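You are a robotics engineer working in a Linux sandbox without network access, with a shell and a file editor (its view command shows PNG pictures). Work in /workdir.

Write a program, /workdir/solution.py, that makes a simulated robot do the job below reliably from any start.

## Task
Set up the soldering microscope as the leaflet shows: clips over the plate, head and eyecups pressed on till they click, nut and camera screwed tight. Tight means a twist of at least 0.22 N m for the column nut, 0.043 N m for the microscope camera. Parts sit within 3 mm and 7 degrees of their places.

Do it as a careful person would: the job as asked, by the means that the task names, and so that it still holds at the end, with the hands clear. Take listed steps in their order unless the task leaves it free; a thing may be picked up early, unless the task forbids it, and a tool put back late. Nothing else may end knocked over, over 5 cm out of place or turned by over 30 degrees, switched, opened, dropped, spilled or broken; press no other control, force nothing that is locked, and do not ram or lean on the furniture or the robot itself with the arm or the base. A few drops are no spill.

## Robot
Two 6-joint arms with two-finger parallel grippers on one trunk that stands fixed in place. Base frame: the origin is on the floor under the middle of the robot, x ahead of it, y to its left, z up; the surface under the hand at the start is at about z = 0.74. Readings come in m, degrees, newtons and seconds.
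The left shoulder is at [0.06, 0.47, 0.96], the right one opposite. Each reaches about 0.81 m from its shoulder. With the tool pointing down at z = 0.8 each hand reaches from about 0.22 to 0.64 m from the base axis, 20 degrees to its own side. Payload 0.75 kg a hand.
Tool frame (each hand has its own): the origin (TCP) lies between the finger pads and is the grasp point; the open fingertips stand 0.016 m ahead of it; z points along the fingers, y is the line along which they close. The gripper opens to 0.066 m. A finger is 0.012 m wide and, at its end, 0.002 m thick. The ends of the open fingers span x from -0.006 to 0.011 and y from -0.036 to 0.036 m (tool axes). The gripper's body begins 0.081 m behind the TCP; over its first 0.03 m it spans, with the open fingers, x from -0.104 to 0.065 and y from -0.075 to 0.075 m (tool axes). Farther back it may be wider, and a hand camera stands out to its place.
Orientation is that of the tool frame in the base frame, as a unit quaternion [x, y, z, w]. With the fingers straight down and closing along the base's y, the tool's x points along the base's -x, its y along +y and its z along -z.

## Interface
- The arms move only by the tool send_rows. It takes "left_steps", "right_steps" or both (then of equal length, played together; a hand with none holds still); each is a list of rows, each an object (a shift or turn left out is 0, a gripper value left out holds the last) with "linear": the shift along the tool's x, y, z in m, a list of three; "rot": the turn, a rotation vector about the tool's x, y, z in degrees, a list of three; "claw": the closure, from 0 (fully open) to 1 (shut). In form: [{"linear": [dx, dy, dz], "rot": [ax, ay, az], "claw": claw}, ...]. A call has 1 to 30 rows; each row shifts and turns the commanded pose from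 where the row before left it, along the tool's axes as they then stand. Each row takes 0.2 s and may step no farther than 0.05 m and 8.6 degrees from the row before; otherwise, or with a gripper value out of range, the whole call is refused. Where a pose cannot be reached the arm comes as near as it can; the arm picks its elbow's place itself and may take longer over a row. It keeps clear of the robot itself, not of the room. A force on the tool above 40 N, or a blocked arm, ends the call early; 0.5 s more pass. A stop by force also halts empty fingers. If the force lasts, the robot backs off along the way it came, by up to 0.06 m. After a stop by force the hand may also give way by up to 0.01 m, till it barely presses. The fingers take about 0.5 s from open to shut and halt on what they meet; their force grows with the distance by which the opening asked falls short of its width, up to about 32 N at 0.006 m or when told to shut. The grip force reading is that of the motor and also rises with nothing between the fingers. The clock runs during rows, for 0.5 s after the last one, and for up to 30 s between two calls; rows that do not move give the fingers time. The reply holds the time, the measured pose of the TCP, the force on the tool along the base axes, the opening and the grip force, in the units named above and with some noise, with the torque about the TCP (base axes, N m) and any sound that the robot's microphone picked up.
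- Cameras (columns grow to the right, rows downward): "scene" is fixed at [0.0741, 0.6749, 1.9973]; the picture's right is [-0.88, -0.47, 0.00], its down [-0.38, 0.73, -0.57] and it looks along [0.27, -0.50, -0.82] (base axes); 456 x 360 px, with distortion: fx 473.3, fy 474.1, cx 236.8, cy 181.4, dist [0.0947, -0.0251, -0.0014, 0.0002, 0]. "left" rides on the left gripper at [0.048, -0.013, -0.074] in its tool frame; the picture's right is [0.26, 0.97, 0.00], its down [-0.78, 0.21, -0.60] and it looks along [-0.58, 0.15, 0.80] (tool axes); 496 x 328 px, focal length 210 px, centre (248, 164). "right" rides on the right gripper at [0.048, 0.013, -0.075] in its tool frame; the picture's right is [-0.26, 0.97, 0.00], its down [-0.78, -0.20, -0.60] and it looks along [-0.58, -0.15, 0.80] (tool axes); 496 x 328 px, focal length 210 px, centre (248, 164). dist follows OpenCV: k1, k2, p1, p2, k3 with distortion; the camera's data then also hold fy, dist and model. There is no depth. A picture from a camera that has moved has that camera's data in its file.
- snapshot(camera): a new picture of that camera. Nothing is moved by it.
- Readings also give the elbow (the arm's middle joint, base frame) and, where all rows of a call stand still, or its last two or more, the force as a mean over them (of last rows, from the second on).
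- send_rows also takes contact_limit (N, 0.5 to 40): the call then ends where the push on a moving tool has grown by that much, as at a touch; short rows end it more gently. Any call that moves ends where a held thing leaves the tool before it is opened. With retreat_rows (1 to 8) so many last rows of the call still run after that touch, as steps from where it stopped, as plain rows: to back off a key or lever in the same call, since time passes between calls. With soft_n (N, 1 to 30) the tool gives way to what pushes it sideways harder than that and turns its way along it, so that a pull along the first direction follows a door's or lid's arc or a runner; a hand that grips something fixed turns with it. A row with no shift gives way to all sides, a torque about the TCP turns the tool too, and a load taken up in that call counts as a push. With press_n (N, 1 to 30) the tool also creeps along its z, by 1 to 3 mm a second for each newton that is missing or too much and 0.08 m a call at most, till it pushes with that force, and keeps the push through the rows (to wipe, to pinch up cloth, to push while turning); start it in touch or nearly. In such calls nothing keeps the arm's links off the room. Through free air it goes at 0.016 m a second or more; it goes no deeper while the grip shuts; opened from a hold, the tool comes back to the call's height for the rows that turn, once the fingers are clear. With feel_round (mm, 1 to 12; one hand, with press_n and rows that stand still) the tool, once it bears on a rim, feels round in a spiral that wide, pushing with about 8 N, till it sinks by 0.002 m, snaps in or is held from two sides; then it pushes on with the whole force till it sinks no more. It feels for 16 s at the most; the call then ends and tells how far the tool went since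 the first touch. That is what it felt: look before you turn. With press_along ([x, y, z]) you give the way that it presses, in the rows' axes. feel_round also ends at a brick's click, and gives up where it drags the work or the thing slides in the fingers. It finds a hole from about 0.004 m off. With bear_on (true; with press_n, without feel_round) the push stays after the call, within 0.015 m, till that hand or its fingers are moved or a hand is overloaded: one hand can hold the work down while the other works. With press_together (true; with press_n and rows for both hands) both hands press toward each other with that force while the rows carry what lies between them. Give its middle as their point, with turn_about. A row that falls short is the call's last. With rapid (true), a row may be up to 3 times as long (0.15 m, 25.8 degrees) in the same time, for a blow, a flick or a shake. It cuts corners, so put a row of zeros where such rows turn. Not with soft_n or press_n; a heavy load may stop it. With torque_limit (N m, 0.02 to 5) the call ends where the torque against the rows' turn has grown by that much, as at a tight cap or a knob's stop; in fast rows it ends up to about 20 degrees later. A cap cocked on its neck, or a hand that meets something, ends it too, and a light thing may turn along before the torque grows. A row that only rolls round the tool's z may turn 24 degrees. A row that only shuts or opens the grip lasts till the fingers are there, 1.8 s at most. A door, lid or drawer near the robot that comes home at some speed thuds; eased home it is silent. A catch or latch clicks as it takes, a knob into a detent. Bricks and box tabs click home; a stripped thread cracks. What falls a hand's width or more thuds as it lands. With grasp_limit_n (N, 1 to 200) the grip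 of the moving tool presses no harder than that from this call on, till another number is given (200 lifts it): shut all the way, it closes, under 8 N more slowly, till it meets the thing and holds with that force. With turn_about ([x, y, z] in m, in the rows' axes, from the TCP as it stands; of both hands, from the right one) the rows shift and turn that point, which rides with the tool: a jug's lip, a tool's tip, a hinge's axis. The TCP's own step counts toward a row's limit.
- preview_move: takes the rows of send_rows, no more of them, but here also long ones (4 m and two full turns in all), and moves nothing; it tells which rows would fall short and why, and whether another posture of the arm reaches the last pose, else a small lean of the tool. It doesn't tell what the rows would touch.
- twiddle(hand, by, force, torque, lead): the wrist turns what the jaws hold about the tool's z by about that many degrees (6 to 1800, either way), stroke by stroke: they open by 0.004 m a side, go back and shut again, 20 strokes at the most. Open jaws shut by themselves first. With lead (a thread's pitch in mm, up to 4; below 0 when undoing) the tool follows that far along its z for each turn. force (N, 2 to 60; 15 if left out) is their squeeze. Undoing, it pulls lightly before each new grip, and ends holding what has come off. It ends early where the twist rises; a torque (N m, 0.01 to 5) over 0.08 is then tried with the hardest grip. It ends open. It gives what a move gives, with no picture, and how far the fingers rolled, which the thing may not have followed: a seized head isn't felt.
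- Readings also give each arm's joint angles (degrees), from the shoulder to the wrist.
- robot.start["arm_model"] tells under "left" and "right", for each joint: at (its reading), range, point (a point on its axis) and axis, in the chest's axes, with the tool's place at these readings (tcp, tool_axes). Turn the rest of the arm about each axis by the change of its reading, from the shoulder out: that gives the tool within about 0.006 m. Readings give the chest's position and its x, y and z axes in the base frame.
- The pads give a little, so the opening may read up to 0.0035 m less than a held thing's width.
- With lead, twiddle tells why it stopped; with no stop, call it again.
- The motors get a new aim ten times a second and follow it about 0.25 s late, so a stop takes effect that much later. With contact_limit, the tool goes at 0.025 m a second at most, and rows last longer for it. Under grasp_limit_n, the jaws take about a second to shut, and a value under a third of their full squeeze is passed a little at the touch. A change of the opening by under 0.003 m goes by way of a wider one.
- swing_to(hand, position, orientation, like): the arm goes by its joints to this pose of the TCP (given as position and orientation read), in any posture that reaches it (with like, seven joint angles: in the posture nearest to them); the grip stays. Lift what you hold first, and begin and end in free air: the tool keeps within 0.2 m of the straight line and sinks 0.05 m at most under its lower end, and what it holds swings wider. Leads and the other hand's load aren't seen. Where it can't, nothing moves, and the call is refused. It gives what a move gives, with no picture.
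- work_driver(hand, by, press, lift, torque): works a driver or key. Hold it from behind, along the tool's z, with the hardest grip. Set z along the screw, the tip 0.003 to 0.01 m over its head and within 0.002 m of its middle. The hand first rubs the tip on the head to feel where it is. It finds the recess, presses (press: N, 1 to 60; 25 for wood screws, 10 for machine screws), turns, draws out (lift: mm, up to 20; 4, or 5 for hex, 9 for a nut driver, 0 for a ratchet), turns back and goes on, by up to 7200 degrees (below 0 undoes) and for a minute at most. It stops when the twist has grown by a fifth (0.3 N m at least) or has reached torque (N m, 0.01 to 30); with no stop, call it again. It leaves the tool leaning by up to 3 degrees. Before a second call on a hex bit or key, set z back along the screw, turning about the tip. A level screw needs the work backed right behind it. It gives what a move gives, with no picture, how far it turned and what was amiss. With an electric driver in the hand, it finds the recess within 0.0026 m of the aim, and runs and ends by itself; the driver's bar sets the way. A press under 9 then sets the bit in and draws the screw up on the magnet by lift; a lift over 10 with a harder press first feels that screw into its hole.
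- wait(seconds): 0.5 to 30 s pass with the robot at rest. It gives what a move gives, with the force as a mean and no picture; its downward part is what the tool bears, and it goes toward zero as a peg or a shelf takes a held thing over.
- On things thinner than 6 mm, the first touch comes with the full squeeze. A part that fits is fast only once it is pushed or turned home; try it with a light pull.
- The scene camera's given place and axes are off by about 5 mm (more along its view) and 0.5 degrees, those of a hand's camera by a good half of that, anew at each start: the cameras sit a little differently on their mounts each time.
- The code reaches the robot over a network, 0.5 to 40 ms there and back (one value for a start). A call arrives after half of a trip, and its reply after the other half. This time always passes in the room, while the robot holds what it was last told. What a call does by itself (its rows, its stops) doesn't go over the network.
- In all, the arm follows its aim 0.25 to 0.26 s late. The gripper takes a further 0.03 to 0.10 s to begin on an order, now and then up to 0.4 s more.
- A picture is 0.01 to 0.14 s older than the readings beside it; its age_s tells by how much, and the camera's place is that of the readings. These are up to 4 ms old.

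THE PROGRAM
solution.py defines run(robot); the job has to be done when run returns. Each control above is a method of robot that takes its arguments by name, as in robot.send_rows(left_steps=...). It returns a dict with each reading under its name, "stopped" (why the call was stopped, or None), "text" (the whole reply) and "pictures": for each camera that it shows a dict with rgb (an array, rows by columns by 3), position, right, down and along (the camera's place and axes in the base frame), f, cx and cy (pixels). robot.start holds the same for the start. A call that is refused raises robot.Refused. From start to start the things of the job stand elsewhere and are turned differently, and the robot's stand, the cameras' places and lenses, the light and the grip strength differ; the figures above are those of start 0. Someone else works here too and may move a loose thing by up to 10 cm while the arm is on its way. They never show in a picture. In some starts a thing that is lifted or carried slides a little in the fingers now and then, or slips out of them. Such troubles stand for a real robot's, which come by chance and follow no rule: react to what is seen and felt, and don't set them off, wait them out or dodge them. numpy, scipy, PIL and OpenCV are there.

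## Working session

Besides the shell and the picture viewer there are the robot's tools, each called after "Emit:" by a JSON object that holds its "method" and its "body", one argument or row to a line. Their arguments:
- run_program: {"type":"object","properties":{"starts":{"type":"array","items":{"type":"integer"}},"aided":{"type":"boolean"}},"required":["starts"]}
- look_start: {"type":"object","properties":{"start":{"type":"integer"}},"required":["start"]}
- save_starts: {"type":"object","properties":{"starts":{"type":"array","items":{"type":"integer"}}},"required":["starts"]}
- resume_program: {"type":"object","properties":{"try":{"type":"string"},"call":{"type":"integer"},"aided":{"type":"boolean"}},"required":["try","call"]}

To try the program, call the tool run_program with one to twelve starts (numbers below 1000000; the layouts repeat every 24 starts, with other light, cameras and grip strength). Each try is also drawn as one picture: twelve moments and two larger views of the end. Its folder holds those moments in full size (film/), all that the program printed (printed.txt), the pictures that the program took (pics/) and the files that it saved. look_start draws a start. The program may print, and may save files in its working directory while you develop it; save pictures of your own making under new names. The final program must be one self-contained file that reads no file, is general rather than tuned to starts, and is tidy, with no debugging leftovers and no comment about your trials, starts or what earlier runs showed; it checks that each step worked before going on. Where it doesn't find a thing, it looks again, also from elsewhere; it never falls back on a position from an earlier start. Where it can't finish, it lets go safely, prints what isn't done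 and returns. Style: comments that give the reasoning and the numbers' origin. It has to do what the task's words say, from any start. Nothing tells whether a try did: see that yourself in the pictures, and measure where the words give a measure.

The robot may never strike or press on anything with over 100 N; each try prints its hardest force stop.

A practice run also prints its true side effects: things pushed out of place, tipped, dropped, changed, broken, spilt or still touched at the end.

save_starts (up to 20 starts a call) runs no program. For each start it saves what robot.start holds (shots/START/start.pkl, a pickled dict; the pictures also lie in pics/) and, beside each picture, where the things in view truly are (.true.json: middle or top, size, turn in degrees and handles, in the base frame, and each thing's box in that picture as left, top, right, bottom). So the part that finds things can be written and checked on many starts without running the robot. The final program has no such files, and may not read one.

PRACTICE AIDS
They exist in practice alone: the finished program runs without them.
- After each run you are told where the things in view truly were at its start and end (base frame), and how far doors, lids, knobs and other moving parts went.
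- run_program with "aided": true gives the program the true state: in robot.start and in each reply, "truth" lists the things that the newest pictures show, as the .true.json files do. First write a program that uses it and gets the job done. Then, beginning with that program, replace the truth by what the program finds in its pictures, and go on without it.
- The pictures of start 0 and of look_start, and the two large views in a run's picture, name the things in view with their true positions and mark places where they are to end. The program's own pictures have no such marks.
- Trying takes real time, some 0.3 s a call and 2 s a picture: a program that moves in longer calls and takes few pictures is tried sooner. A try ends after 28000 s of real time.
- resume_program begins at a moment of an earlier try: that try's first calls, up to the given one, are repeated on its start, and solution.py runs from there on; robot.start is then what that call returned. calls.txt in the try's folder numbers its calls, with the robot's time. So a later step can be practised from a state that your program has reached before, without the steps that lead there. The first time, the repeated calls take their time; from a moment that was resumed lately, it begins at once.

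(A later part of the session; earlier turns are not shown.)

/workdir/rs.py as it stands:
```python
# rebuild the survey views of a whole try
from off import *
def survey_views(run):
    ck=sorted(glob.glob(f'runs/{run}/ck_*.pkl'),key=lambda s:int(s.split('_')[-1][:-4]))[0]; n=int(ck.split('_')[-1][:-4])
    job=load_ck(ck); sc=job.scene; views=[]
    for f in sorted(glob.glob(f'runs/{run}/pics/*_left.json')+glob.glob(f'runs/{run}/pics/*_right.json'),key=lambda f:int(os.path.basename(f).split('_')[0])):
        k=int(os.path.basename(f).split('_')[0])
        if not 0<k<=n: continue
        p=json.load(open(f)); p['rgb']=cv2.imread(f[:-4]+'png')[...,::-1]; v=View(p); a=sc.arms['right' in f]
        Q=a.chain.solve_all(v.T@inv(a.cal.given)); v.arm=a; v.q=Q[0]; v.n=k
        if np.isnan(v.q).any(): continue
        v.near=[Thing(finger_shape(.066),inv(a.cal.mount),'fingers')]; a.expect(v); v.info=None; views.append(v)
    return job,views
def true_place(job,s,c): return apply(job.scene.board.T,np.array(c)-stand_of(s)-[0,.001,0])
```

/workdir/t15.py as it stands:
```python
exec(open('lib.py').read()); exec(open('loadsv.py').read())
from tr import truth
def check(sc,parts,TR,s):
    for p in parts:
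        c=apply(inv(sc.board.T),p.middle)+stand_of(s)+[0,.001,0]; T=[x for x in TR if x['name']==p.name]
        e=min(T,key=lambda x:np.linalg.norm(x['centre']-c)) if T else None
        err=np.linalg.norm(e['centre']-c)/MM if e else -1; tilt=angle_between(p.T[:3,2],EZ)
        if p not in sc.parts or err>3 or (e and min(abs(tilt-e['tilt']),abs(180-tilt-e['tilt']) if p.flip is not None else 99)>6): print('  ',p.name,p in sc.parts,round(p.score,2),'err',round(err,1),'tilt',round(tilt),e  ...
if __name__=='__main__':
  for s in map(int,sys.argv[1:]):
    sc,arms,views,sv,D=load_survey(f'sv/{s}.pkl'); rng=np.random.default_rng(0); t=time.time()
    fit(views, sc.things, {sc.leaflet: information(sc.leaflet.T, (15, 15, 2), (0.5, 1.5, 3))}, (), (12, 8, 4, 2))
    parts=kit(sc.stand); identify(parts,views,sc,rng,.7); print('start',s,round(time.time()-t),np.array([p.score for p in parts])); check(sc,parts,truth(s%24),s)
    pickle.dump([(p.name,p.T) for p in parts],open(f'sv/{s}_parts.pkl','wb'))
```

```bash
cd /workdir; cat src/j_plan.py src/m_job.py
```

```text
# ---------------------------------------------------------------- choosing arm and grasp

PLAY = 9 * MM                                   # the least by which the fingers open beyond a part


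class Site:
    """A pose at which a part is taken up or put down, and what each grasp costs there.
    The part comes and goes along `way`, over the length `run`."""

    def __init__(self, scene, part, T, way=EZ, run=25 * MM, variants=None):
        self.scene, self.part, self.T, self.way, self.run = scene, part, T, way, run
        self.variants = part.spins if variants is None else variants
        self.known = {}

    def costs(self, arm, wanted):
        """For the wanted grasps (a mask): the least cost of each, and the variant of the pose that has it."""
        grasps = self.part.grasps
        cost, choice = self.known.setdefault(arm, (np.full(len(grasps), np.nan), np.zeros(len(grasps), int)))
        new = np.flatnonzero(wanted & np.isnan(cost))
        if len(new):
            tools = self.T @ self.variants @ np.array([grasps[k].T for k in new])[:, None]
            table = self.rate(arm, tools.reshape(-1, 4, 4)).reshape(len(new), -1)
            cost[new], choice[new] = table.min(1), table.argmin(1)
        return np.where(wanted, cost, np.inf), choice

    def rate(self, arm, tools):
        """Little room in the joints, little clearance, a hand that lies flat and a laden shoulder all cost.
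        A gap no wider than the hand's aim is good (2.5 mm) is the last resort."""
        along = [pose(None, self.way * self.run * u) @ tools for u in (0.35, 1)]
        q = arm.angles(np.array([tools, tools @ at(z=-20), tools @ at(z=-45), *along]))
        room = arm.room(q).min(0)
        cost, alive = np.full(len(tools), np.inf), np.flatnonzero((room > 3) & (tools[:, 2, 2] < 0.1))
        gap = np.full(len(tools), np.inf)
        for k, allowance in enumerate(np.array([0, 3, 6, 0, 4]) * MM):
            gap[alive] = np.minimum(gap[alive], arm.gaps(q[k, alive], min(self.part.width + PLAY, arm.WIDEST), skip=[self.part],
                                                         tips=2 * MM) - allowance)
            alive = alive[gap[alive] > 0]
        q = q[0, alive]
        cost[alive] = (np.maximum(22 - room[alive], 0) ** 2 / 60 + np.maximum(9 - gap[alive] / MM, 0) ** 2 / 10
                       + 1.5 * (1 + tools[alive, 2, 2]) + 0.1 * q[:, 3] ** 2 + 0.05 * q[:, 5] ** 2
                       + 2 * np.maximum(0.4 - arm.spare(q, self.part), 0) + 80 * (gap[alive] < 2.5 * MM))
        return cost


def lying_at(scene, part):
    """Where a loose part is now, with all the ways in which that pose can be read."""
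    variants = part.spins
    if part.round:                              # one of its spins has the fingers close exactly level
        variants = turn(EZ, heading(part.T[2, :2])) @ variants
    if part.flip is not None:
        variants = np.concatenate([variants, variants @ part.flip])
    return Site(scene, part, part.T, variants=variants)


def seat_of(scene, part):
    return Site(scene, part, part.seat, part.seat[:3, 2], part.entry + 22 * MM)


class Move:
    """The cheapest way for one arm to carry a part from one site to another."""

    def __init__(self, source, target, arms, shunned=()):
        self.part, self.target, self.cost, self.final = source.part, target, np.inf, False
        part = source.part
        own = np.array([grasp.cost for grasp in part.grasps])
        for arm in arms:
            first, second = (target, source) if target.known and not source.known else (source, target)
            total = own + first.costs(arm, own < np.inf)[0]
            total += second.costs(arm, total < self.cost)[0]
            for other, grasp in shunned:        # what went wrong before is tried again only for want of better
                total += [(g.rank == grasp.rank) * (0.7 + 2.5 * (other is arm and np.abs(g.T - grasp.T).max() < 0.1)) for g in part.grasps]
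            k = total.argmin()
            if total[k] < self.cost:
                self.cost, self.arm, self.grasp = total[k], arm, part.grasps[k]
                self.taken, self.given = (site.variants[site.known[arm][1][k]] for site in (source, target))


def free_spots(scene, part, reach):
    """Flat places on the board and the table with nothing within `reach`."""
    spots = apply(scene.board.T, grid(np.arange(*WORK_X, .012), np.arange(*WORK_Y, .012), [0]))
    rim = turns(EZ, range(0, 360, 45))[:, :3, 0] * (min(reach, 30 * MM) + 4 * MM)
    ground = np.array([scene.ground(spots + offset) for offset in rim])
    spots[:, 2] = ground[0]
    on_bench = apply(inv(scene.board.T), spots)[:, 0] > WORK_X[0] + reach + 15 * MM
    spots = spots[on_bench & (np.ptp(ground, axis=0) == 0) & (np.abs(apply(inv(scene.board.T), spots)[:, 1]) < 0.5)]
    column = spots[:, None] + np.outer([6, 30, 60], EZ) * MM
    gaps = scene.clearance(column, 0, [scene.table, scene.board, part], horizon=reach + 30 * MM) - reach
    return spots[gaps > 8 * MM], gaps[gaps > 8 * MM]


def rests(scene, part, rng):
    """Places where a part can be set down to be grasped anew, in the ways that it stands or lies still."""
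    lies = [] if part.shape is CLIP else [np.eye(4)]
    if abs(part.T[2, 2]) < 0.6:
        lies.append(pose(align(part.T[:3, 2], part.T[:3, 2] * [1, 1, 0]) @ part.T[:3, :3]))
    elif part.T[2, 2] < 0 and part.flip is None:
        lies.append(turn(EY, 90))
    sites = []
    for lie in lies:
        spots, gaps = free_spots(scene, part, np.linalg.norm(apply(lie, part.skin - part.shape.middle)[:, :2], axis=1).max())
        # Where both arms reach, and in each arm's easy reach; roomy places first.
        far = np.array([np.linalg.norm(spots - arm.chain.shoulder, axis=1) for arm in scene.arms])
        merits, chosen = [far.max(0)] * 4 + [np.abs(one - 0.53) + 0.1 * far.max(0) for one in far] * 2, []
        for merit in merits:
            merit = merit - 3 * gaps + sum(np.linalg.norm(spots - spots[k], axis=1) < 0.05 for k in chosen)
            chosen += [merit.argmin()] if len(spots) else []
        count = 1 if part.round and lie[2, 2] > 0.9 else 2 if len(part.spins) == 4 and lie[2, 2] > 0.9 else 5
        for k in chosen:
            for T in turns(EZ, rng.uniform(0, 360) + np.arange(count) * (45 if count == 2 else 72)) @ lie:
                T[:3, 3] = spots[k] - T[:3, :3] @ part.shape.middle
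                T[2, 3] += spots[k, 2] - apply(T, part.shape.vertices)[:, 2].min()
                sites.append(Site(scene, part, T))
    return sites


def making_room(scene, part, rng):
    """If neighbours hem a part in: the move that takes the worst of them away."""
    everything = scene.parts

    def ease(without):
        scene.parts = [other for other in everything if other not in without]
        here = lying_at(scene, part)
        cost = Move(here, here, scene.arms).cost
        scene.parts = everything
        return cost

    def gap(other):
        return other.shape.distance(apply(inv(other.T) @ part.T, part.skin)).min()

    near = sorted((other for other in everything if other is not part and not other.mounted and gap(other) < 0.07), key=gap)
    if near and ease([]) > ease(near) + 12:
        for other in sorted(near, key=lambda other: ease([other])):
            here = lying_at(scene, other)
            moves = [Move(here, rest, scene.arms) for rest in rests(scene, other, rng)
                     if np.linalg.norm(rest.T[:3, 3] - part.middle) > 0.13]
            if moves and min(move.cost for move in moves) < 25:
                return min(moves, key=lambda move: move.cost)
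    return None


def next_move(scene, part, rng, shunned):
    """Straight to the seat if that is easy; else to the rest from which the whole way is cheapest."""
    here, seat = lying_at(scene, part), seat_of(scene, part)
    best = Move(here, seat, scene.arms, shunned)
    least, best.final = best.cost, True
    if least < 9:
        return best
    room = making_room(scene, part, rng)
    if room is not None:
        return room
    # A clip swivels in its hole, so it may go in askew and be set right from above.
    askew = [Site(scene, part, T, EZ, part.entry + 22 * MM) for T in part.seat @ turns(EZ, [-90, -60, -30, 30, 60, 90])
             if part.shape is CLIP]
    for rest in askew + rests(scene, part, rng):
        there = Move(here, rest, scene.arms, shunned)
        if there.cost + 4 < least:
            # A rest with no way on still counts if it stands the part up or brings it nearer.
            gain = 5 * (rest.T[2, 2] - part.T[2, 2]) + 10 * np.linalg.norm(part.T[:2, 3] - seat.T[:2, 3]) \
                - 10 * np.linalg.norm(rest.T[:2, 3] - seat.T[:2, 3])
            onward = [Move(rest, seat, scene.arms).cost, 60 - 5 * gain]
            if min(onward) > 20 and there.cost + 12 < least:
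                onward += [Move(rest, hole, scene.arms).cost + 6 for hole in askew]
            if there.cost + 4 + min(onward) < least:
                best, least = there, there.cost + 4 + min(onward)
    if least == np.inf:
        raise Trouble(f"no hand can take the {part.name} where it lies")
    return best


# ---------------------------------------------------------------- the job

class Job:
    def __init__(self, robot):
        self.robot, self.rng = robot, np.random.default_rng(0)
        self.scene = scene = Scene(np.round(robot.start["chest position"], 2))
        scene.arms = [Arm(robot, side, scene) for side in ("left", "right")]
        self.kit = kit(scene.stand)

    def survey(self):
        find_parts(self.kit, first_survey(self.robot, self.scene, self.rng), self.scene, self.rng, 4)

    def seek(self, part):
        """Looks for a part round the place where it was last seen, then over the whole bench."""
        scene, spots = self.scene, bench_spots(self.scene)
        near = spots[np.linalg.norm((spots - part.middle)[:, :2], axis=1) < 0.14]
        for arm in scene.arms:
            if arm.opening < arm.WIDEST - 3 * MM:
                arm.grip(arm.WIDEST)
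        for places, count, rounds in ((near, 5, 2), (spots, 16, 4)):
            if len(places):
                views = tour(scene, plan_survey(scene.arms, scene, places, [], count, (0.2, 0.32), self.rng))
                if find_parts([part], views, scene, self.rng, rounds):
                    return
        raise Trouble(f"the {part.name} is nowhere to be seen")

    def put(self, arm, site, final):
        """Takes the held part to its seat or to a rest, lets go and checks where it stays."""
        part, placing = arm.held, Placing(arm, site, final)
        placing.approach()
        if final and part.short and not part.tight:
            placing.click()
        else:
            if placing.entry > 3 * MM or final:
                placing.enter()
            placing.lower()
        withdraw(arm)
        if not final:
            locate(arm, part)
        elif is_seated(arm, part, self.rng):
            part.done = not part.tight
        else:
            raise Trouble(f"the {part.name} is not in its place")

    def set_down(self, arm):
        """Frees a hand: its part goes back to where it lay, or to the nearest rest that this hold allows."""
        part = arm.held
        sites = [Site(self.scene, part, arm.source, run=36 * MM)] + rests(self.scene, part, self.rng)
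        costs = [site.rate(arm, site.T @ site.variants @ inv(arm.hold)).min() + 10 * np.linalg.norm(site.T[:3, 3] - part.middle)
                 for site in sites]
        self.put(arm, sites[np.argmin(costs + self.rng.random(len(sites)))], False)

    def step(self, part, shunned):
        """Does the next thing that a part needs, whatever state it is in."""
        scene = self.scene
        for arm in scene.arms:
            if arm.held is not None:
                # After a mishap the same hold gets one more try; then the part is set down and looked at afresh.
                held, arm.retried = arm.held, arm.retried + 1
                if held is part and arm.retried == 1 and arm.bound_for_seat:
                    return self.put(arm, seat_of(scene, part), True)
                self.set_down(arm)
                return lose(scene, held, "is in doubt")
        if part.mounted:
            return screw_home(scene, part)
        if part not in scene.parts:
            self.seek(part)
        self.choose_among_twins(part)
        move = next_move(scene, part, self.rng, shunned)
        shunned.append((move.arm, move.grasp))
        move.part.T, move.arm.bound_for_seat = move.part.T @ move.taken, move.final
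        take(scene.use(move.arm), move.part, move.grasp)
        self.put(move.arm, move.target, move.final)
        shunned.clear()

    def choose_among_twins(self, part):
        """Of two equal parts, the one that is much easier to bring to this seat takes it."""
        scene = self.scene
        for twin in scene.parts:
            if twin.shape is part.shape and twin is not part and not twin.mounted:
                own, other = (Move(lying_at(scene, one), Site(scene, one, part.seat, part.seat[:3, 2], part.entry + 22 * MM), scene.arms).cost
                              + Move(lying_at(scene, two), Site(scene, two, twin.seat, twin.seat[:3, 2], part.entry + 22 * MM), scene.arms).cost
                              for one, two in ((part, twin), (twin, part)))
                if other < own - 1:
                    part.T, twin.T = twin.T, part.T

    def recover(self):
        """Brings both hands into free air, and finds out whether they still hold what they did."""
        scene = self.scene
        for arm in sorted(scene.arms, key=lambda arm: arm.opening < 35 * MM):
            if arm.held is not None:
                arm.call(self.robot.wait, seconds=1)
                try:
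                    check_hold(arm, {}, 2)
                    lift_clear(arm)
                except Lost:
                    arm.grip(arm.WIDEST / 2)
            elif arm.engaged is not None:
                withdraw(arm)

    def look_again(self, part):
        """After repeated mishaps nothing is taken for granted: the stand may have slid, and a loose part is sought anew."""
        scene, stand = self.scene, self.scene.stand
        if any(arm.held is not None for arm in scene.arms):
            return
        views = tour(scene, plan_survey(scene.arms, scene, apply(stand.T, grid((-.09, .09), (-.07, .07), [.02])), [], 4,
                                        (0.26, 0.33), self.rng))
        for view in views:
            view.arm.expect(view)
        marks, results, before = scene.marks + [other for other in scene.parts if other.mounted], [], stand.T
        for reaches in ((5, 3, 2), (28, 16, 8, 4, 2)):
            stand.T = before
            found = fit(views, scene.things, {stand: information(before, (15, 15, 0.01), (0.01, 0.01, 8))}, marks, reaches)
            results.append((found[stand][0], stand.T))
        stand.T = max(results, key=lambda result: result[0])[1]
        if part in scene.parts and not part.mounted:
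            lose(scene, part, "")

    def complete(self, part):
        """Each mishap is followed by a fresh start from what is seen, up to twenty steps for a part."""
        shunned, trouble, mishaps = [], None, 0
        for _ in range(20):
            try:
                if trouble:
                    self.recover()
                    if mishaps % 3 == 0:
                        self.look_again(part)
                trouble = None
                self.step(part, shunned)
            except Trouble as mishap:
                trouble, mishaps = mishap, mishaps + 1
                print(f"Trying again: {trouble}.")
            if part.done:
                return
        raise trouble or Trouble(f"the {part.name} cannot be brought to its place")

    def leave(self):
        """Lets go of everything where it can stay, and takes the hands clear."""
        for _ in range(4):
            try:
                self.recover()
                for arm in self.scene.arms:
                    if arm.held is not None:
                        self.set_down(arm)
                return self.scene.use(None)
            except Trouble as trouble:
                print(f"While leaving: {trouble}.")


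def run(robot):
    job = Job(robot)
    try:
        job.survey()
        for part in job.kit:
            job.complete(part)
    except Trouble as trouble:
        print(f"Giving up: {trouble}.")
    job.leave()
    left = [part.name for part in job.kit if not part.done]
    print("Not done: " + ", ".join(left) + "." if left else "The microscope is set up.")
```

```bash
cd /workdir; cat src/k_skills.py
```

```text
# ---------------------------------------------------------------- taking a part up

class Lost(Trouble):
    """A part is not where it was believed to be."""


def observe(arm, loose, earlier=(), slid=1.0, reaches=(5, 3, 2)):
    """Takes a picture and fits the camera, the loose things and the held part to it; `slid` scales how far
    that part may have moved in the fingers. Returns the view and the share of edges found of each thing."""
    scene, view, part = arm.scene, arm.look(), arm.held
    # Work shifts the stand on the board and swings the focus arm on its column, each with all that it bears.
    bases = {scene.stand: information(scene.stand.T, (0.3, 0.3, 0.01), (0.01, 0.01, 0.15))}
    bases.update({thing: information(thing.T, 0.05, (0.03, 0.03, 0.3)) for thing in scene.parts if thing.shape is ARM and thing.mounted})
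    view.info, loose = view.info / 2, {**bases, **loose}
    if part is not None:
        in_hand = Thing(part.shape, inv(arm.cal.mount) @ arm.hold)
        view.near.append(in_hand)
        # The pads fix it across them, and it turns most easily about the line between them.
        loose[in_hand] = information(inv(arm.cal.mount), (slid, 0.4, slid), (0.5 + 0.7 * slid, 2.5 * slid, 0.5 + 0.7 * slid),
                                     in_hand.T[:3, :3] @ arm.grasp.pinch)
    marks = scene.marks + [thing for thing in scene.parts if thing.mounted]
    found = fit([*earlier, view], [thing for thing in scene.things if thing is not part], loose, marks, reaches)
    arm.local = view.T @ inv(arm.cal.tool(view.q) @ arm.cal.mount)
    if part is not None:
        arm.hold, found[part] = arm.cal.mount @ in_hand.T, found[in_hand]
        part.T = arm.tool() @ arm.hold
    return view, found


def lose(scene, part, how):
    scene.parts.remove(part)
    part.fasten(None)
    return Lost(f"the {part.name} {how}")


def sight(arm, part, shift_mm, turn_deg, reaches, earlier=()):
    """Fits a part that may be off by so much: along its lie, across it and upright. Returns the view and the share of its edges found."""
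    doubt = information(turn(EZ, heading(part.T[:3, 2])), shift_mm, turn_deg, part.T[:3, :3] @ part.shape.middle)
    view, found = observe(arm, {part: doubt}, earlier, reaches=reaches)
    return view, found[part][0]


def likely_poses(part, scene):
    """Where a loose part may be and how far off, the likeliest first. Looks from one side tell little of height and tilt,
    least of all for a clip, whose end mirrors the table; so what lies about flat is first taken to lie quite flat."""
    near, flat, clip = (7, 4, 2, 2), levelled(part, scene), part.shape is CLIP
    options = [(part.T, 2, (5, 1.5, 5) if clip else 5, near), (part.T, 6, 12, (16, 10, 5, 3, 2))]
    off = difference(flat @ pose(None, part.shape.middle), part.T @ pose(None, part.shape.middle))
    if abs(off[2]) < 4 * MM and np.linalg.norm(off[3:]) < (20 if clip else 6) * DEG and not np.ptp(scene.ground(apply(flat, part.skin))):
        rolls = abs(flat[2, 2]) < 0.5 and not clip
        options.insert(0, (flat, (2.5, 2.5, 0.4), (5 if rolls else 0.7, 0.7, 5), near))
    return options


def locate(arm, part, earlier=()):
    """Refines a part's pose from near by, or finds that it has gone. A mounted one can only turn and rise."""
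    if part.mounted:
        part.settle(part.offset()[1])
        view, share = sight(arm, part, 1, (1, 1, 12), (10, 6, 3, 2))
        if share < 0.3:
            raise Trouble(f"the {part.name} does not show where it should")
        return view
    before, results = part.T, []
    for part.T, *doubt in likely_poses(part, arm.scene):
        view, share = sight(arm, part, *doubt, earlier)
        results.append((share - 0.04 * len(results), part.T, arm.local, view))
        if share > 0.58:
            break
    share, part.T, arm.local, view = max(results, key=lambda result: result[0])
    if share < 0.42:
        part.T = before
        raise lose(arm.scene, part, "is not where it was")
    if part.shape is ZOOM:
        repoint(part, pointer_votes(part, [*earlier, view], arm.scene), 0.15)
    return view


def repoint(part, votes, lead):
    """Turns a part to where its leaf or key shows clearly, and by some lead better than about where it was thought."""
    if votes.max() > max(0.28, votes[[-1, 0, 1]].max() + lead):
        part.T = part.T @ turn(EZ, 2 * votes.argmax())


def inspect(arm, part, rng):
    """Measures the direction of a seated part's leaf or key, which shows well only from above."""
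    scene, spot = arm.scene, apply(part.T, POINTERS[part.shape][1].middle)
    q = outlooks(arm, np.tile(spot, (1500, 1)), rng.uniform(0.11, 0.17, 1500), rng)
    q = q[arm.gaps(q, arm.opening) > 18 * MM]
    rays = unit((arm.cal.tool(q) @ arm.cal.mount)[:, :3, 3] - spot)
    in_view = scene.clearance(spot + rays[:, None] * np.arange(12, 100, 8)[:, None] * MM, 0) > 2 * MM
    merit, votes = in_view + rays[:, 2] - 0.1 * np.abs(q - arm.q).max(1), np.zeros(180)
    for _ in range(min(4, len(q))):
        best = merit.argmax()
        merit -= (rays @ rays[best]) ** 30
        try:
            arm.travel(q[best])
        except NoWay:
            continue
        votes += pointer_votes(part, [observe(arm, {})[0]], scene)
        if votes.max() > 0.4:
            break
    repoint(part, votes, -1)


def is_seated(arm, part, rng):
    """Whether a part that was let go sits in its place. One picture tells little of depth and tilt, so a
    free fit that strays still counts if the part fits the picture as well in its seat."""
    height = part.short if part.tight else 0
    freely = sight(arm, part, 2, 4, (7, 4, 2, 2))[1]
    seen, (aside, up, tilt, _) = part.T, part.offset()
    part.settle(height)
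    if not (freely > 0.45 and aside < 2.5 * MM and abs(up - height) < 2.5 * MM and tilt < 5):
        if sight(arm, part, 0.8, (1, 1, 3), (4, 2, 2))[1] < max(freely - 0.07, 0.4):
            part.fasten(None)
            part.T = seen
            locate(arm, part)
            return False
        part.settle(height)
    if part.shape in POINTERS:
        # Nothing holds a clip to its direction; a key that has missed its slot is 20 degrees off at least.
        inspect(arm, part, rng)
        if abs(part.offset()[3]) > (3.5 if part.shape is CLIP else 12):
            part.fasten(None)
        else:
            part.settle()
    return part.mounted


def widest_opening(arm, part, tools):
    """How far the fingers can be open at these poses without coming much nearer to the part's neighbours, and the gap then left."""
    q, openings = arm.angles(np.array(tools)), np.minimum(part.width + np.array([60, 24, 16, 12, 9]) * MM, arm.WIDEST)
    if np.isnan(q).any():
        raise NoWay(f"the {arm.side} arm does not reach the {part.name}")
    gaps = np.array([arm.gaps(q, opening, skip=[part], tips=2 * MM).min() for opening in openings])
    return openings[np.argmax(gaps >= min(gaps.max() - 0.5 * MM, 8 * MM))], gaps.max()


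def close_in(arm, part, aim, opening=None):
    """Brings the open fingers round a part, to the pose that `aim` gives for where it is seen."""
    def tool(back):
        tips = apply(aim(), hand_balls(part.width)[:, :3])
        low = (tips[:, 2] - arm.scene.ground(tips)).min()
        return moved(aim(), max(1 * MM - low, 0) * EZ) @ at(z=-back)

    def look(*earlier):
        planned = apply(part.T, part.skin)
        view = locate(arm, part, earlier)
        if np.linalg.norm(apply(part.T, part.skin) - planned, axis=1).max() > 9 * MM and not (earlier and part.mounted):
            raise Trouble(f"the {part.name} lies otherwise than it seemed to")
        return view

    wide = opening or widest_opening(arm, part, [tool(45), tool(20)])[0]
    if wide < arm.opening - 3 * MM:
        arm.grip(wide)
    arm.travel(tool(45))
    if wide > arm.opening + 3 * MM:
        arm.grip(wide)
    first = look()
    arm.engaged = part
    arm.line(tool(20), 8 * MM)
    look(first)
    if not opening:
        opening, gap = widest_opening(arm, part, [tool(10), aim()])
        if gap < 0.5 * MM:
            raise Trouble(f"there is no room for the fingers beside the {part.name}")
        opening = min(opening, part.width + 24 * MM)
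    if opening < arm.opening - 3 * MM:
        arm.grip(opening)
    arm.reach(tool(8), 5 * MM)
    miss = arm.reach(tool(0), 3 * MM)
    above = arm.tool()[2, 3] - tool(0)[2, 3]
    if miss > 2 * MM and 0 < above < 2 * MM:            # a fingertip drags on the ground: once more, a little higher
        arm.line(moved(arm.tool(), 3 * MM * EZ), 3 * MM, free=False)
        miss = arm.reach(moved(tool(0), (above + 0.7 * MM) * EZ), 3 * MM)
    if miss > 3.5 * MM:
        raise Trouble(f"the fingers do not get round the {part.name}")


def withdraw(arm):
    """Opens the fingers and backs them away from a part."""
    part, here = arm.engaged, arm.tool()
    opening = min(widest_opening(arm, part, [here])[0], part.width + 16 * MM)
    arm.held = None
    if arm.opening < opening - 2 * MM:
        arm.grip(opening)
    arm.slack.forget(1)
    arm.engaged = None
    arm.retreat(here @ at(z=-12), 4 * MM, free=False)
    arm.retreat(here @ at(z=-40), 12 * MM)


def take(arm, part, grasp):
    """Grasps a part and lifts it clear."""
    close_in(arm, part, lambda: part.T @ grasp.T)
    # Closing centres the part between the pads and squares it to them; along them it stays as it was.
    seen = difference(inv(arm.tool()) @ part.T @ pose(None, grasp.pinch), inv(grasp.T) @ pose(None, grasp.pinch))
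    hold = twist(inv(grasp.T) @ pose(None, grasp.pinch), seen * [1, 0, 1, 0, 1, 0]) @ pose(None, -grasp.pinch)
    arm.grip(0)
    if not max(grasp.width - 5 * MM, MM) < arm.opening < grasp.width + 2.5 * MM:        # the pads give a little
        raise Trouble(f"the fingers missed the {part.name}")
    arm.held, arm.hold, arm.grasp, arm.source, arm.retried = part, hold, grasp, part.T, 0
    arm.slack.forget(1)
    lift_clear(arm)
    check_hold(arm, {}, 1.5)


def lift_clear(arm):
    """Draws the held part out of its seat, or up from the bench and from what holds it there."""
    part = arm.held
    aside, up, tilt, _ = part.offset()
    if aside < 8 * MM and tilt < 20 and -5 * MM < up < part.entry + 10 * MM:
        arm.retreat(moved(arm.tool(), (part.entry + 20 * MM - up) * part.seat[:3, 2]), 5 * MM, free=False)
    elif apply(part.T, part.skin)[:, 2].min() < TABLE_Z + 35 * MM:
        arm.hoist(30 * MM)


def check_hold(arm, loose, slid):
    """Makes sure that the part is still in the fingers, and measures how."""
    part, hold = arm.held, arm.hold
    poses_before = {thing: thing.T for thing in loose}
    if arm.opening > max(arm.grasp.width - 7 * MM, MM):
        for scale, reaches in ((slid, (6, 3, 2)), (5, (20, 12, 6, 3, 2))):
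            arm.hold = hold
            for thing, T in poses_before.items():
                thing.T = T
            if observe(arm, loose, slid=scale, reaches=reaches)[1][part][0] > 0.45:
                return
        arm.hold = hold
        return
    arm.held = arm.engaged = None
    raise lose(arm.scene, part, "slipped out of the fingers")


# ---------------------------------------------------------------- putting it in its place

class Placing:
    """A held part on its way into a seat or onto a rest. Heights are measured from there along the way in."""

    def __init__(self, arm, site, final):
        self.arm, self.part, self.site, self.final = arm, arm.held, site, final
        self.parent = self.part.parent if final else arm.scene.stand
        self.entry, self.short = site.run - 22 * MM, self.part.short * final
        costs = site.rate(arm, site.T @ site.variants @ inv(arm.hold))
        if costs.min() == np.inf:
            raise NoWay(f"as it is held, the {self.part.name} cannot be put there")
        self.on_parent = inv(self.parent.T) @ site.T @ site.variants[costs.argmin()]
        self.way_on_parent = self.parent.T[:3, :3].T @ site.way

    @property
    def goal(self):
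        return self.parent.T @ self.on_parent

    @property
    def way(self):
        return self.parent.T[:3, :3] @ self.way_on_parent

    @property
    def height(self):
        return (self.part.T[:3, 3] - self.goal[:3, 3]) @ self.way

    def tool(self, height, aside=(0, 0), spin=0):
        return moved(self.goal @ shift(*aside) @ turn(EZ, spin), height * self.way) @ inv(self.arm.hold)

    def look(self, slid):
        """Higher up, the play of the seats below adds up; the part that takes this one is fitted within that play."""
        parent, loose = self.parent, {}
        if parent.shape not in (STAND, ARM):
            parent.settle()
            loose = {parent: information(parent.T, (0.7, 0.7, 0.4), (0.4, 0.4, 1), parent.T[:3, :3] @ parent.shape.middle)}
        check_hold(self.arm, loose, slid)

    def approach(self):
        self.arm.travel(self.tool(self.entry + 22 * MM))
        self.look(1.5)
        self.arm.line(self.tool(self.entry + 9 * MM), 5 * MM)
        self.look(0.5)

    def touch(self):
        self.arm.line(self.tool(self.entry + 3.5 * MM), 2.5 * MM)
        self.arm.line(self.tool(self.entry - 5.5 * MM), 2 * MM, free=False)

    def enter(self):
        """Lowers the part past the seat's mouth. On the rim it is stirred; if that fails, it is lifted and aimed anew."""
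        arm, inside = self.arm, max(self.entry - 2.8 * MM, self.short + 1.0 * MM)
        for attempt in range(5):
            self.touch()
            if self.height > inside:
                self.stir(3 + attempt / 2, (2 + attempt / 2) * MM)
            if self.height < inside:
                return
            arm.line(self.tool(self.entry + 9 * MM), 4 * MM, free=False)
            self.look(1)
        raise Trouble(f"the {self.part.name} does not go in")

    def lower(self):
        """Slides the part down until it stops; a key finds its slot by a twist to and fro."""
        arm = self.arm
        if self.height > self.short + 14 * MM:
            arm.line(self.tool(self.short + 9 * MM), 8 * MM, free=False)
        arm.line(self.tool(self.short - 3 * MM), 3 * MM, free=False)
        for attempt in range(4):
            self.look(0.7)
            if self.height < self.short + np.clip(self.entry / 5, 2 * MM, 4 * MM):
                return
            self.stir(3 + attempt, (1 + attempt) * MM, 0 if self.part.round else 3 + attempt)
            arm.line(self.tool(max(self.height - 9 * MM, self.short - 3 * MM)), 3 * MM, free=False)
        raise Trouble(f"the {self.part.name} sticks")

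    def stir(self, newtons, radius, spin=0.0, turns=2):
        """Presses while the hand circles about the aim and twists to and fro; the soft arm lets the seat guide the part."""
        u = np.arange(1, 7 * turns + 2) / (7 * turns + 1)
        swell, angle = np.minimum(1, 2.5 * np.sin(np.pi * u)), 2 * np.pi * turns * u
        path = self.arm.angles(np.array([self.tool(self.height, k * radius * np.array([np.cos(a), np.sin(a)]), k * spin * np.sin(1.5 * a))
                                         for k, a in zip(swell, angle)]))
        if np.isnan(path).any():
            raise NoWay(f"the {self.arm.side} arm does not reach that far")
        self.arm.play(path, push=self.arm.torque(path, -newtons * self.way, np.zeros(3)), free=False)

    def press(self, snaps):
        """Presses harder and harder until more than so many catches were heard. The force's line meets that between the pads,
        or the part would swing about it; and each step takes back what the soft wrist has strayed, or it would tip the part."""
        arm, start, strayed = self.arm, self.arm.tool(), 0
        across = unit(np.cross(start[:3, 1], self.part.T[:3, :3] @ arm.grasp.pinch))
        way = self.way - (self.way @ across) * across
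        for newtons in (5, 9, 13, 16, 19, 21, 23, 24):
            astray = arm.q - arm.angles(moved(start, (arm.tool() - start)[:3, 3] @ self.way * self.way))
            if arm.snaps > snaps or not np.linalg.norm(arm.chain.jacobian(arm.q)[:3] @ astray) < 8 * MM:
                return
            strayed, path = strayed + astray, np.tile(arm.q, (6, 1))
            arm.play(path, arm.torque(path, -newtons * way, np.zeros(3)) - STIFFNESS * (strayed + astray), free=False)

    def click(self):
        """Sets the part on its catch, squares it there and presses it home."""
        arm, before = self.arm, self.arm.snaps
        for attempt in range(3):
            self.touch()
            self.look(0.7)
            for _ in range(3):
                on_rim = self.height > self.entry - 1.3 * MM
                if arm.snaps > before or not on_rim and abs(self.part.offset()[3]) < 2:
                    break
                self.stir(2, 2 * MM * on_rim, turns=1 + on_rim)
                self.look(2)
            if arm.snaps == before:
                self.stir(2, 0, turns=1)
            self.press(before)
            self.stir(1, 0, turns=1)
            self.look(1.5)
            if arm.snaps > before or self.height < 0.8 * MM:
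                return
            arm.line(self.tool(self.entry + 9 * MM), 4 * MM, free=False)
            self.look(1.5)
        raise Trouble(f"the {self.part.name} does not click")
```

```bash
cd /workdir; cat src/l_screw.py; cat dbg_common.py dbg.py x3.py
```

```text
# ---------------------------------------------------------------- screwing

SPIN_LEVER = 9 * MM             # the adapter spins in its port at a twist of about this times the push on it


class Screwing:
    """An arm's longest clockwise sweep about a part's axis. The arms seldom reach the top of the
    microscope with an upright hand, so the hand leans and goes round on a cone."""

    def __init__(self, arm, part):
        self.arm, self.part, self.merit = arm, part, 0
        self.angle, self.running, self.proofs = None, [], 0     # where the hand is, the twists of running down, signs of tightness
        self.opening = min(2 * np.linalg.norm(part.skin[:, :2], axis=1).max() + 12 * MM, arm.WIDEST)
        angles, outward = np.arange(360, -360, -5), pose(None, 4 * MM * unit(part.T[:3, 3] - arm.chain.shoulder))
        for grasp in part.grasps:
            if abs(grasp.lean) > 50 or grasp.rank:
                continue
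            tools = self.frame @ turns(EZ, angles[:72]) @ grasp.T
            q = arm.angles(np.array([outward @ tools, tools @ at(z=-45), shift(z=-part.offset()[1]) @ tools]))
            good = arm.room(q).min(0) > 6
            good[good] = arm.gaps(q[2, good], self.opening, skip=[part, part.parent]) > 4 * MM
            good, q = np.tile(good, 2), np.tile(q[2], (2, 1))
            first = 0
            for k in range(1, len(angles)):
                if not (good[k - 1] and good[k]) or np.abs(q[k] - q[k - 1]).max() > 20 * DEG:
                    first = k
                # A square is turned by whole quarters, with 10 degrees to spare.
                length = min(angles[first] - angles[k], 200)
                length = length * (length >= 40) if part.round else max(length - 10, 0) // 90 * 90
                if length / (1 + abs(grasp.lean) / 25) > self.merit:
                    self.merit, self.grasp = length / (1 + abs(grasp.lean) / 25), grasp
                    self.first, self.last = angles[k] + length + 10 * (not part.round), angles[k] + 5 * (not part.round)

    @property
    def frame(self):
        return pose(self.part.seat[:3, :3], self.part.T[:3, 3])

    @property
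    def start(self):
        """Where the fingers take hold; on a square that is at two flats."""
        return self.first - (0 if self.part.round else (self.first - self.part.offset()[3]) % 90)

    def tool(self, angle):
        return self.frame @ turn(EZ, angle) @ self.grasp.T

    def sweep(self, end, push=None):
        """Goes round to an angle, with open fingers, or with shut ones and a push downward."""
        arm, angles = self.arm, np.linspace(self.angle, end, int(abs(end - self.angle) / 8) + 2)[1:]
        path = arm.angles(np.array([shift(z=0 if push is None else -MM) @ self.tool(angle) for angle in angles]))
        if np.isnan(path).any():
            raise NoWay(f"the {arm.side} arm does not reach round the {self.part.name}")
        arm.play(path, -(push or 0) * arm.chain.jacobian(path)[:, 2], free=push is None)
        self.angle = end

    def drive(self, degrees, push):
        """Turns the gripped part clockwise, no farther than the sweep goes. Returns the twist on it in N m."""
        arm, part, end = self.arm, self.part, max(self.angle - degrees, self.last)
        if arm.opening < part.width - 6 * MM:
            raise Trouble(f"the fingers lost the {part.name}")
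        part.T = part.T @ turn(EZ, end - self.angle)
        self.sweep(end, push)
        lever = arm.tool()[:3, 3] - part.T[:3, 3]
        return arm.reply[arm.side + "_moment"][2] + np.cross(lever, arm.reply[arm.side + "_wrist_force"])[2]

    def wrench(self):
        """A stroke on the nut. Once down, its twist grows by 0.02 N m a degree, and at about twice the twist asked for
        the loose stand turns along; so the steps get short near the end, and shorter when the twist has begun to rise.
        The joints' friction, read while running down, is taken off."""
        part, rise = self.part, 0
        self.arm.grip(0, newtons=20)
        while self.angle > self.last and self.proofs < 3:
            far = part.offset()[1] > 2 * MM and not self.proofs
            twist_read = self.drive(4 if rise > 0.1 else 30 if far else 10, 0)
            rise = twist_read - np.median(self.running + [0.08] * 3)
            self.running += [twist_read] * int(rise < 0.1)
            self.proofs += int(rise > 1.25 * part.tight) + 2 * int(rise > 1.8 * part.tight)

    def clutch(self):
        """A stroke on the camera. Once it is home, the adapter spins along under it. A push, built up over the first
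        strokes, makes that take three times the twist asked for; it shows as a rise over the twist of running down."""
        part, twists = self.part, []
        push = min(4 + len(self.running), 3 * part.tight / SPIN_LEVER)
        self.arm.grip(0, newtons=1.5 * push)
        while self.angle > self.last:
            twists.append(self.drive(32, push))
        self.running.append(np.mean(twists))
        refused = len(self.running) > 10 and self.running[-1] > min(self.running) + 1.5 * part.tight
        self.proofs = self.proofs + 2 if refused else 0

    def work(self):
        """Turns the part, stroke by stroke, until it is down and has proved tight."""
        arm, part = self.arm, self.part
        close_in(arm, part, lambda: self.tool(self.start), self.opening)
        self.angle = self.start
        # The nut has seven turns to go and the camera three; a few more are granted.
        for count in range(int((11 if part.round else 7) * 360 / (self.first - self.last))):
            self.wrench() if part.round else self.clutch()
            arm.grip(self.opening)
            if part.round or count % 2 == 0 or self.proofs:
                locate(arm, part)
            if self.proofs >= 3:
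                break
            self.sweep(self.start)
            if np.linalg.norm(arm.tool()[:3, 3] - self.tool(self.start)[:3, 3]) > 2 * MM:
                arm.line(self.tool(self.start), 3 * MM)
        withdraw(arm)
        if self.proofs < 3 or part.offset()[1] > 2.5 * MM:
            raise Trouble(f"the {part.name} does not come tight")


def screw_home(scene, part):
    screwing = max((Screwing(arm, part) for arm in scene.arms), key=lambda one: one.merit)
    if not screwing.merit:
        raise NoWay(f"no hand can turn the {part.name}")
    scene.use(screwing.arm)
    screwing.work()
    part.settle()
    part.done = True
def draw(v,things,wanted,s=2):
    im=cv2.resize((255*(v.rgb[...,::-1]/255.)**.75).astype('u1'),None,fx=s,fy=s,interpolation=cv2.INTER_CUBIC)
    o=Outline(v,things,list(wanted),spacing=2); off,cr=o.search(v,2); ok=((cr>.2)&(np.abs(off)<.9)).any(1)
    for p,su,k in zip(o.uv,o.sure,ok): cv2.circle(im,tuple(((p+.5)*s*16-8).astype(int)),14,((0,255,0) if su else (255,255,0)) if k else ((0,0,255) if su else (255,0,255)),-1,cv2.LINE_AA,4)
    return im
def tile(P,n):
    h=max(p.shape[0] for p in P); w=max(p.shape[1] for p in P)
    P=[np.pad(p,((0,h-p.shape[0]),(0,w-p.shape[1]),(0,0))) for p in P]
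    P=P+[P[0]*0+255]*(-len(P)%n); return np.vstack([np.hstack(P[i:i+n]) for i in range(0,len(P),n)])
def mmdeg(d): return np.r_[d[:3]/MM,d[3:]/DEG]
STANDS={0:(.442,-.099),1:(.342,.05),22:(.342,.05),7:(.442,.05),11:(.442,.05),8:(.342,.15),13:(.342,.15),9:(.392,.05),18:(.392,.05),10:(.392,-.2),16:(.392,-.2),20:(.392,-.2),15:(.392,.1),23:(.392,.1),19:(.392,-.1)}
def stand_of(s): return np.r_[STANDS.get(s%24,(.392,0)),.748]
class Fake:
    def __init__(s,n): s.start=pickle.load(open(f'/workdir/shots/{n}/start.pkl','rb'))

# ================= practice harness =================
import pickle,sys,os,traceback
np.set_printoptions(precision=1,suppress=True,linewidth=200)
CAP=4500
class Tap:
    def __init__(s,robot,n=0): s.r=robot; s.n=n; s.start=robot.start; s.Refused=robot.Refused; s.truth={}
    def __getattr__(s,k):
        f=getattr(s.r,k)
        def g(**a):
            if time.time()-DBG['t0']>CAP: raise RuntimeError('time cap')
            s.n+=1; o=f(**a); s.last=o
            if o.get('truth'): s.truth=o['truth']
            extra={k:v for k,v in o.items() if not k.startswith(('left_','right_','chest')) and k not in('t','text','pictures','truth','stopped','taken') and 'allow' not in k}
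            extra={k:v for k,v in extra.items() if not k.startswith('stop')}
            if extra or o.get('stopped'): log('REPLY',k,o.get('stopped'),extra)
            return o
        return g
DBG=dict(t0=time.time(),ims=[],log=None)
def log(*a):
    r=DBG['robot']; print(f'[{r.n}]',*a,file=DBG['log'],flush=True)
def say(*a):
    log(*a); print(f"[{DBG['robot'].n}]",*a)
def state(job):
    sc=job.scene; K=job.kit
    return dict(n=job.robot.n,start=DBG['start'],board=sc.board.T,stand=sc.stand.T,leaflet=None if sc.leaflet is None else sc.leaflet.T,
      parts=[dict(T=p.T,mounted=p.mounted,done=p.done,inscene=p in sc.parts) for p in K],
      arms=[dict(values=a.cal.values,spread=a.cal.spread,samples=[(v.q,v.T,v.covariance) for v in a.cal.samples],slack=(a.slack.state,a.slack.spread),command=a.command,
        held=None if a.held is None else K.index(a.held),hold=a.hold,grasp=a.grasp and a.grasp.__dict__,local=a.local,strength=a.strength) for a in sc.arms])
def checkpoint(job,name):
    pickle.dump(state(job),open(f'ck_{job.robot.n}.pkl','wb')); log('CHECKPOINT',name,f"real {time.time()-DBG['t0']:.0f}s cpu {time.process_time():.0f}s")
def restore(robot,S):
    now=robot.start; robot.start=S['start']; job=Job(robot); sc=job.scene; sc.set_board(S['board']); sc.leaflet=None if S['leaflet'] is None else Thing(LEAFLET,S['leaflet'],'leaflet')
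    sc.stand.T=S.get('stand',S['board'])
    for p,e in zip(job.kit,S['parts']):
        p.T=e['T']
        p.done=e.get('done',e['mounted'] and not(p.tight and p.offset()[1]>2*MM))
        if e['mounted']: p.settle(p.offset()[1] if p.tight and p.offset()[1]>2*MM else 0)
        if e['inscene']: sc.parts.append(p)
    class V: pass
    for a,e in zip(sc.arms,S['arms']):
        a.cal.set(e['values']); a.cal.spread=e['spread']
        for q,T,c in e['samples']: v=V(); v.q,v.T,v.covariance=q,T,c; a.cal.samples.append(v)
        a.slack.state,a.slack.spread=e['slack']; a.command,a.hold,a.local=[e[k] for k in('command','hold','local')]
        a.held=None if e['held'] is None else job.kit[e['held']]
        if now is not None: a.read(now)
    return job
def start_no(): return int(os.path.basename(os.getcwd()).split('start')[1].split('_')[0])
def vs_truth(p):
    job=DBG['job']; T=[x for x in (job.robot.truth or []) if x['name']==p.name]
    if not T: return ''
    c=apply(inv(job.scene.board.T),p.middle)+stand_of(start_no())+[0,.001,0]; e=min(T,key=lambda x:np.linalg.norm(x['centre']-c))
    return f"truth-me {(e['centre']-c)/MM} tilt {e['tilt']}/{angle_between(p.T[:3,2],EZ):.0f}"
def flush_images():
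    if DBG['ims']: cv2.imwrite(f"im_{DBG['robot'].n}.jpg",cv2.resize(tile(DBG['ims'],3),None,fx=.7,fy=.7,interpolation=cv2.INTER_AREA)); DBG['ims']=[]
_observe=observe
def observe(arm,loose,earlier=(),slid=1.0,reaches=(5,3,2)):
    b={t:t.T.copy() for t in loose}; h=None if arm.held is None else arm.hold.copy()
    v,f=_observe(arm,loose,earlier,slid,reaches); q=arm.cal.tool(arm.q)
    s=f'look local {mmdeg(difference(arm.local@q,q))} stand {mmdeg(difference(arm.scene.stand.T,arm.scene.board.T))[[0,1,5]]} {f[arm.scene.stand][0]:.2f}'
    for t in loose: s+=f' | {t.name} {f[t][0]:.2f}/{f[t][1]} d{mmdeg(difference(t.T,b[t]))} {vs_truth(t)}'
    if h is not None: P=pose(None,arm.grasp.pinch); s+=f' | held {f[arm.held][0]:.2f}/{f[arm.held][1]} d{mmdeg(difference(arm.hold@P,h@P))} {vs_truth(arm.held)}'
    log(s); sc=arm.scene; K=DBG['job'].kit
    pickle.dump(dict(n=DBG['robot'].n,rgb=v.rgb,f=v.f,centre=v.centre,T=v.T,info=v.info,prior=v.prior,mount=arm.cal.mount,opening=arm.opening,board=sc.board.T,stand=sc.stand.T,parts=[(p.T,p in sc.parts,p.mounted) for p in K],
        held=None if arm.held is None else K.index(arm.held),hold=arm.hold,loose=[K.index(t) for t in loose if t in K],truth=DBG['robot'].truth),open('obs.pkl','ab'))
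    im=draw(v,[t for t in sc.things if t is not arm.held],list(loose)+v.near[1:]+sc.marks,2)[:520,130:860].copy(); cv2.putText(im,str(DBG['robot'].n),(5,25),0,.8,(0,255,255),2); DBG['ims'].append(im)
    if len(DBG['ims'])>=9: flush_images()
    return v,f
_line=Arm.line
def line(self,T,step=15*MM,free=True):
    a=self.tool(); _line(self,T,step,free); log(f'  line {np.linalg.norm(T[:3,3]-a[:3,3])/MM:.0f} miss',mmdeg(difference(self.tool(),T)),'F',np.array(self.reply[self.side+'_wrist_force']))
Arm.line=line
_learn=Slack.learn
def learn(self,w,load,way,lag):
    arm=[a for a in DBG['job'].scene.arms if a.slack is self][0]
    if arm.held is not None:
        r=(lag-self.lag(w,load,way)+self.state[:,2])*np.abs(way); g=load/arm.held.mass/STIFFNESS*np.abs(way); W=g/self.SCATTER**2
        if W@g>0: log(f'   mass {arm.held.name} {arm.held.mass+W@r/(W@g):.2f} +- {(W@g)**-.5:.2f}')
    _learn(self,w,load,way,lag)
Slack.learn=learn
_grip=Arm.grip
def grip(self,opening,**k):
    a=self.tool(); _grip(self,opening,**k); log(f'  grip {opening/MM:.1f} -> {self.opening/MM:.1f}',self.reply[self.side+'_finger_force'],mmdeg(difference(self.tool(),a)))
Arm.grip=grip
def _wrapP(name):
    f=getattr(Placing,name)
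    def g(self,*a,**k):
        h=self.height; r=f(self,*a,**k)
        log(f' {name}{tuple(round(x,4) for x in a)} h {h/MM:.1f} -> {self.height/MM:.1f} off',mmdeg(difference(self.part.T,self.goal))[[0,1,3,4,5]],'F',np.array(self.arm.reply[self.arm.side+'_wrist_force'])); return r
    setattr(Placing,name,g)
for _n in('touch','enter','lower','stir','click','press'): _wrapP(_n)
_play=Arm.play
def play(self,path,push=np.zeros((1,6)),free=True):
    a=self.tool(); _play(self,path,push,free)
    if sys._getframe(1).f_code.co_name in('press','edge'): log('   ',sys._getframe(1).f_code.co_name,'step',mmdeg(difference(self.tool(),a)),'F',np.array(self.reply[self.side+'_wrist_force']))
Arm.play=play
_repoint=repoint
def repoint(part,votes,lead):
    T=part.T; _repoint(part,votes,lead); log(f' POINT {part.name} best {wrap(2*votes.argmax(),360):.0f} {votes.max():.2f} at0 {votes[0]:.2f} turned by {heading((inv(T)@part.T)[:,0]):.0f} now {part.offset()[3]:.1f}',[x['yaw'] for x in DBG['robot'].truth or [] if x['name']==part.name])
_settle=Part.settle
def settle(self,height=0.):
    o=self.offset()
    if not self.mounted and 'job' in DBG: log('settle',self.name,np.array([o[0]/MM,o[1]/MM,o[2],o[3]]))
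    _settle(self,height)
Part.settle=settle
_next=next_move
def next_move(scene,part,rng,shunned):
    t=time.time(); m=_next(scene,part,rng,shunned); log('PLAN',m.part.name,m.arm.side,f'cost {m.cost:.1f} lean {m.grasp.lean} rank {m.grasp.rank} final {m.final} {time.time()-t:.0f}s'); return m
_drive=Screwing.drive
def drive(self,d,push):
    r=_drive(self,d,push); DBG.setdefault('dr',[]).append(f"{d}:{100*r:.0f}({self.arm.opening/MM:.1f})"); return r
Screwing.drive=drive
def _wrapS(name):
    f=getattr(Screwing,name)
    def g(self):
        a=self.angle; DBG['dr']=[]
        try: f(self)
        finally:
            T=[x['yaw'] for x in DBG['robot'].truth or [] if x['name'] in(self.part.name,self.part.parent.name)]
            log(f'STROKE {self.arm.side} lean {self.grasp.lean} {a:.0f}->{self.angle:.0f} h {self.part.offset()[1]/MM:.1f} proofs {self.proofs}',*DBG['dr'],T)
    setattr(Screwing,name,g)
_wrapS('wrench'); _wrapS('clutch')
_print=print
def print(*a,**k):
    if 'file' not in k and DBG['log'] and not str(a[0]).startswith('['): log('PRINT',*a); a=(f"[{DBG['robot'].n}]",)+a
    _print(*a,**k)
def begin(robot,resume=None):
    DBG['log']=open('log.txt','w'); S=None if resume is None else pickle.load(open(resume,'rb'))
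    DBG['robot']=r=Tap(robot,S['n'] if S else 0); DBG['start']=S['start'] if S else robot.start
    DBG['job']=job=restore(r,S) if S else Job(r); return job
def report(job):
    for p in job.kit:
        if p.mounted: log('  ',p.name,'off seat',mmdeg(difference(p.T,p.seat))[:3],f'tilt {angle_between(p.T[:3,2],p.seat[:3,2]):.1f}')
def run(robot):
    job=begin(robot,RESUME)
    try:
        if not RESUME:
            job.survey(); say('survey',[round(float(getattr(p,'score',0)),2) for p in job.kit],len(job.scene.parts)); checkpoint(job,'survey')
        for k in STEPS:
            p=job.kit[k]
            try: job.complete(p)
            except Trouble as e:
                say('GIVEN UP',p.name,e)
                if k not in(1,2,12,13): break
                job.leave()
            flush_images(); checkpoint(job,p.name)
        job.leave()
    except Exception: say(traceback.format_exc()[-400:])
    flush_images(); report(job); say('END',[p.name for p in job.kit if not p.done],f"real {time.time()-DBG['t0']:.0f}s cpu {time.process_time():.0f}s")
```

```bash
cd /workdir; cat t33.py t41.py t42.py; ls runs | tail -12; ls runs/050_start1 | head -30
```

```text
from rs import *
exec(open('t15.py').read().split("if __name__")[0].split('\n',1)[1])
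for run in sys.argv[1:]:
    s=int(run.split('start')[1]); job,views=survey_views(run); sc=job.scene; views=views[:22]
    find_leaflet(views,sc); fit(views, sc.things, {sc.leaflet: information(sc.leaflet.T, (15, 15, 2), (0.5, 1.5, 3))}, (), (12, 8, 4, 2))
    sc.parts=[]; parts=kit(sc.stand); identify(parts,views,sc,np.random.default_rng(0),.7); print(run,np.array([p.score for p in parts])); check(sc,parts,truth(s%24),s)
from rs import *
run=sys.argv[1]
job,views=survey_views(run); sc=job.scene
print('board',sc.board.T[:3,3],heading(sc.board.T[:3,0]),'leaflet',sc.leaflet.T[:3,3],heading(sc.leaflet.T[:3,0]))
for a in sc.arms: print(a.side,mmdeg(a.cal.values[:6]),a.cal.values[6:12]/DEG,mmdeg(a.cal.values[12:]),len(a.cal.samples))
P=[]
for v in views[:int(sys.argv[2])]:
    smp=min(v.arm.cal.samples,key=lambda s:np.abs(s.q-v.q).max())
    print(v.n,v.arm.side,f'{np.abs(smp.q-v.q).max()/DEG:.1f}',mmdeg(difference(smp.T,v.T)),mmdeg(np.sqrt(np.diag(smp.covariance))))
    im=draw(v,sc.things,sc.marks+[sc.leaflet]+sc.parts,1); cv2.putText(im,str(v.n),(5,20),0,.6,(0,255,255),2); P.append(im)
cv2.imwrite('v/a.jpg',tile(P[:16],4))
from rs import *
run=sys.argv[1]; n=int(sys.argv[2])
job,views=survey_views(run); sc=job.scene; sc.parts=[]
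V=Volume(sc,views[:n]); P=[]
for k in (1,7):
    s=np.maximum(V.votes[k]-.1,0)**2; plan=cv2.GaussianBlur(s.sum(2),(0,0),1.5)
    im=cv2.applyColorMap((255*np.sqrt(plan/plan.max())).astype('u1'),cv2.COLORMAP_VIRIDIS); im=cv2.resize(im,None,fx=4,fy=4,interpolation=cv2.INTER_NEAREST)
    for j,p in enumerate(apply(inv(V.corner),V.peaks([k],12))/V.STEP): cv2.putText(im,f'{j}:{p[2]*4:.0f}',(int(p[1]*4),int(p[0]*4)),0,.5,(0,0,255),1)
    P.append(im); print(plan.max())
cv2.imwrite('v/a.jpg',np.vstack(P))
047_start2
047_start7
047_start8
048_start2
049_start15
049_start20
049_start21
049_start8
050_start1
050_start10
050_start15
050_start17
calls.txt
ck_143.pkl
ck_206.pkl
ck_379.pkl
ck_552.pkl
ck_579.pkl
ck_762.pkl
film
film.png
im_1218.jpg
im_202.jpg
im_206.jpg
im_354.jpg
im_379.jpg
im_524.jpg
im_552.jpg
im_579.jpg
im_762.jpg
im_789.jpg
im_816.jpg
log.txt
obs.pkl
pics
printed.txt
solution.py
```

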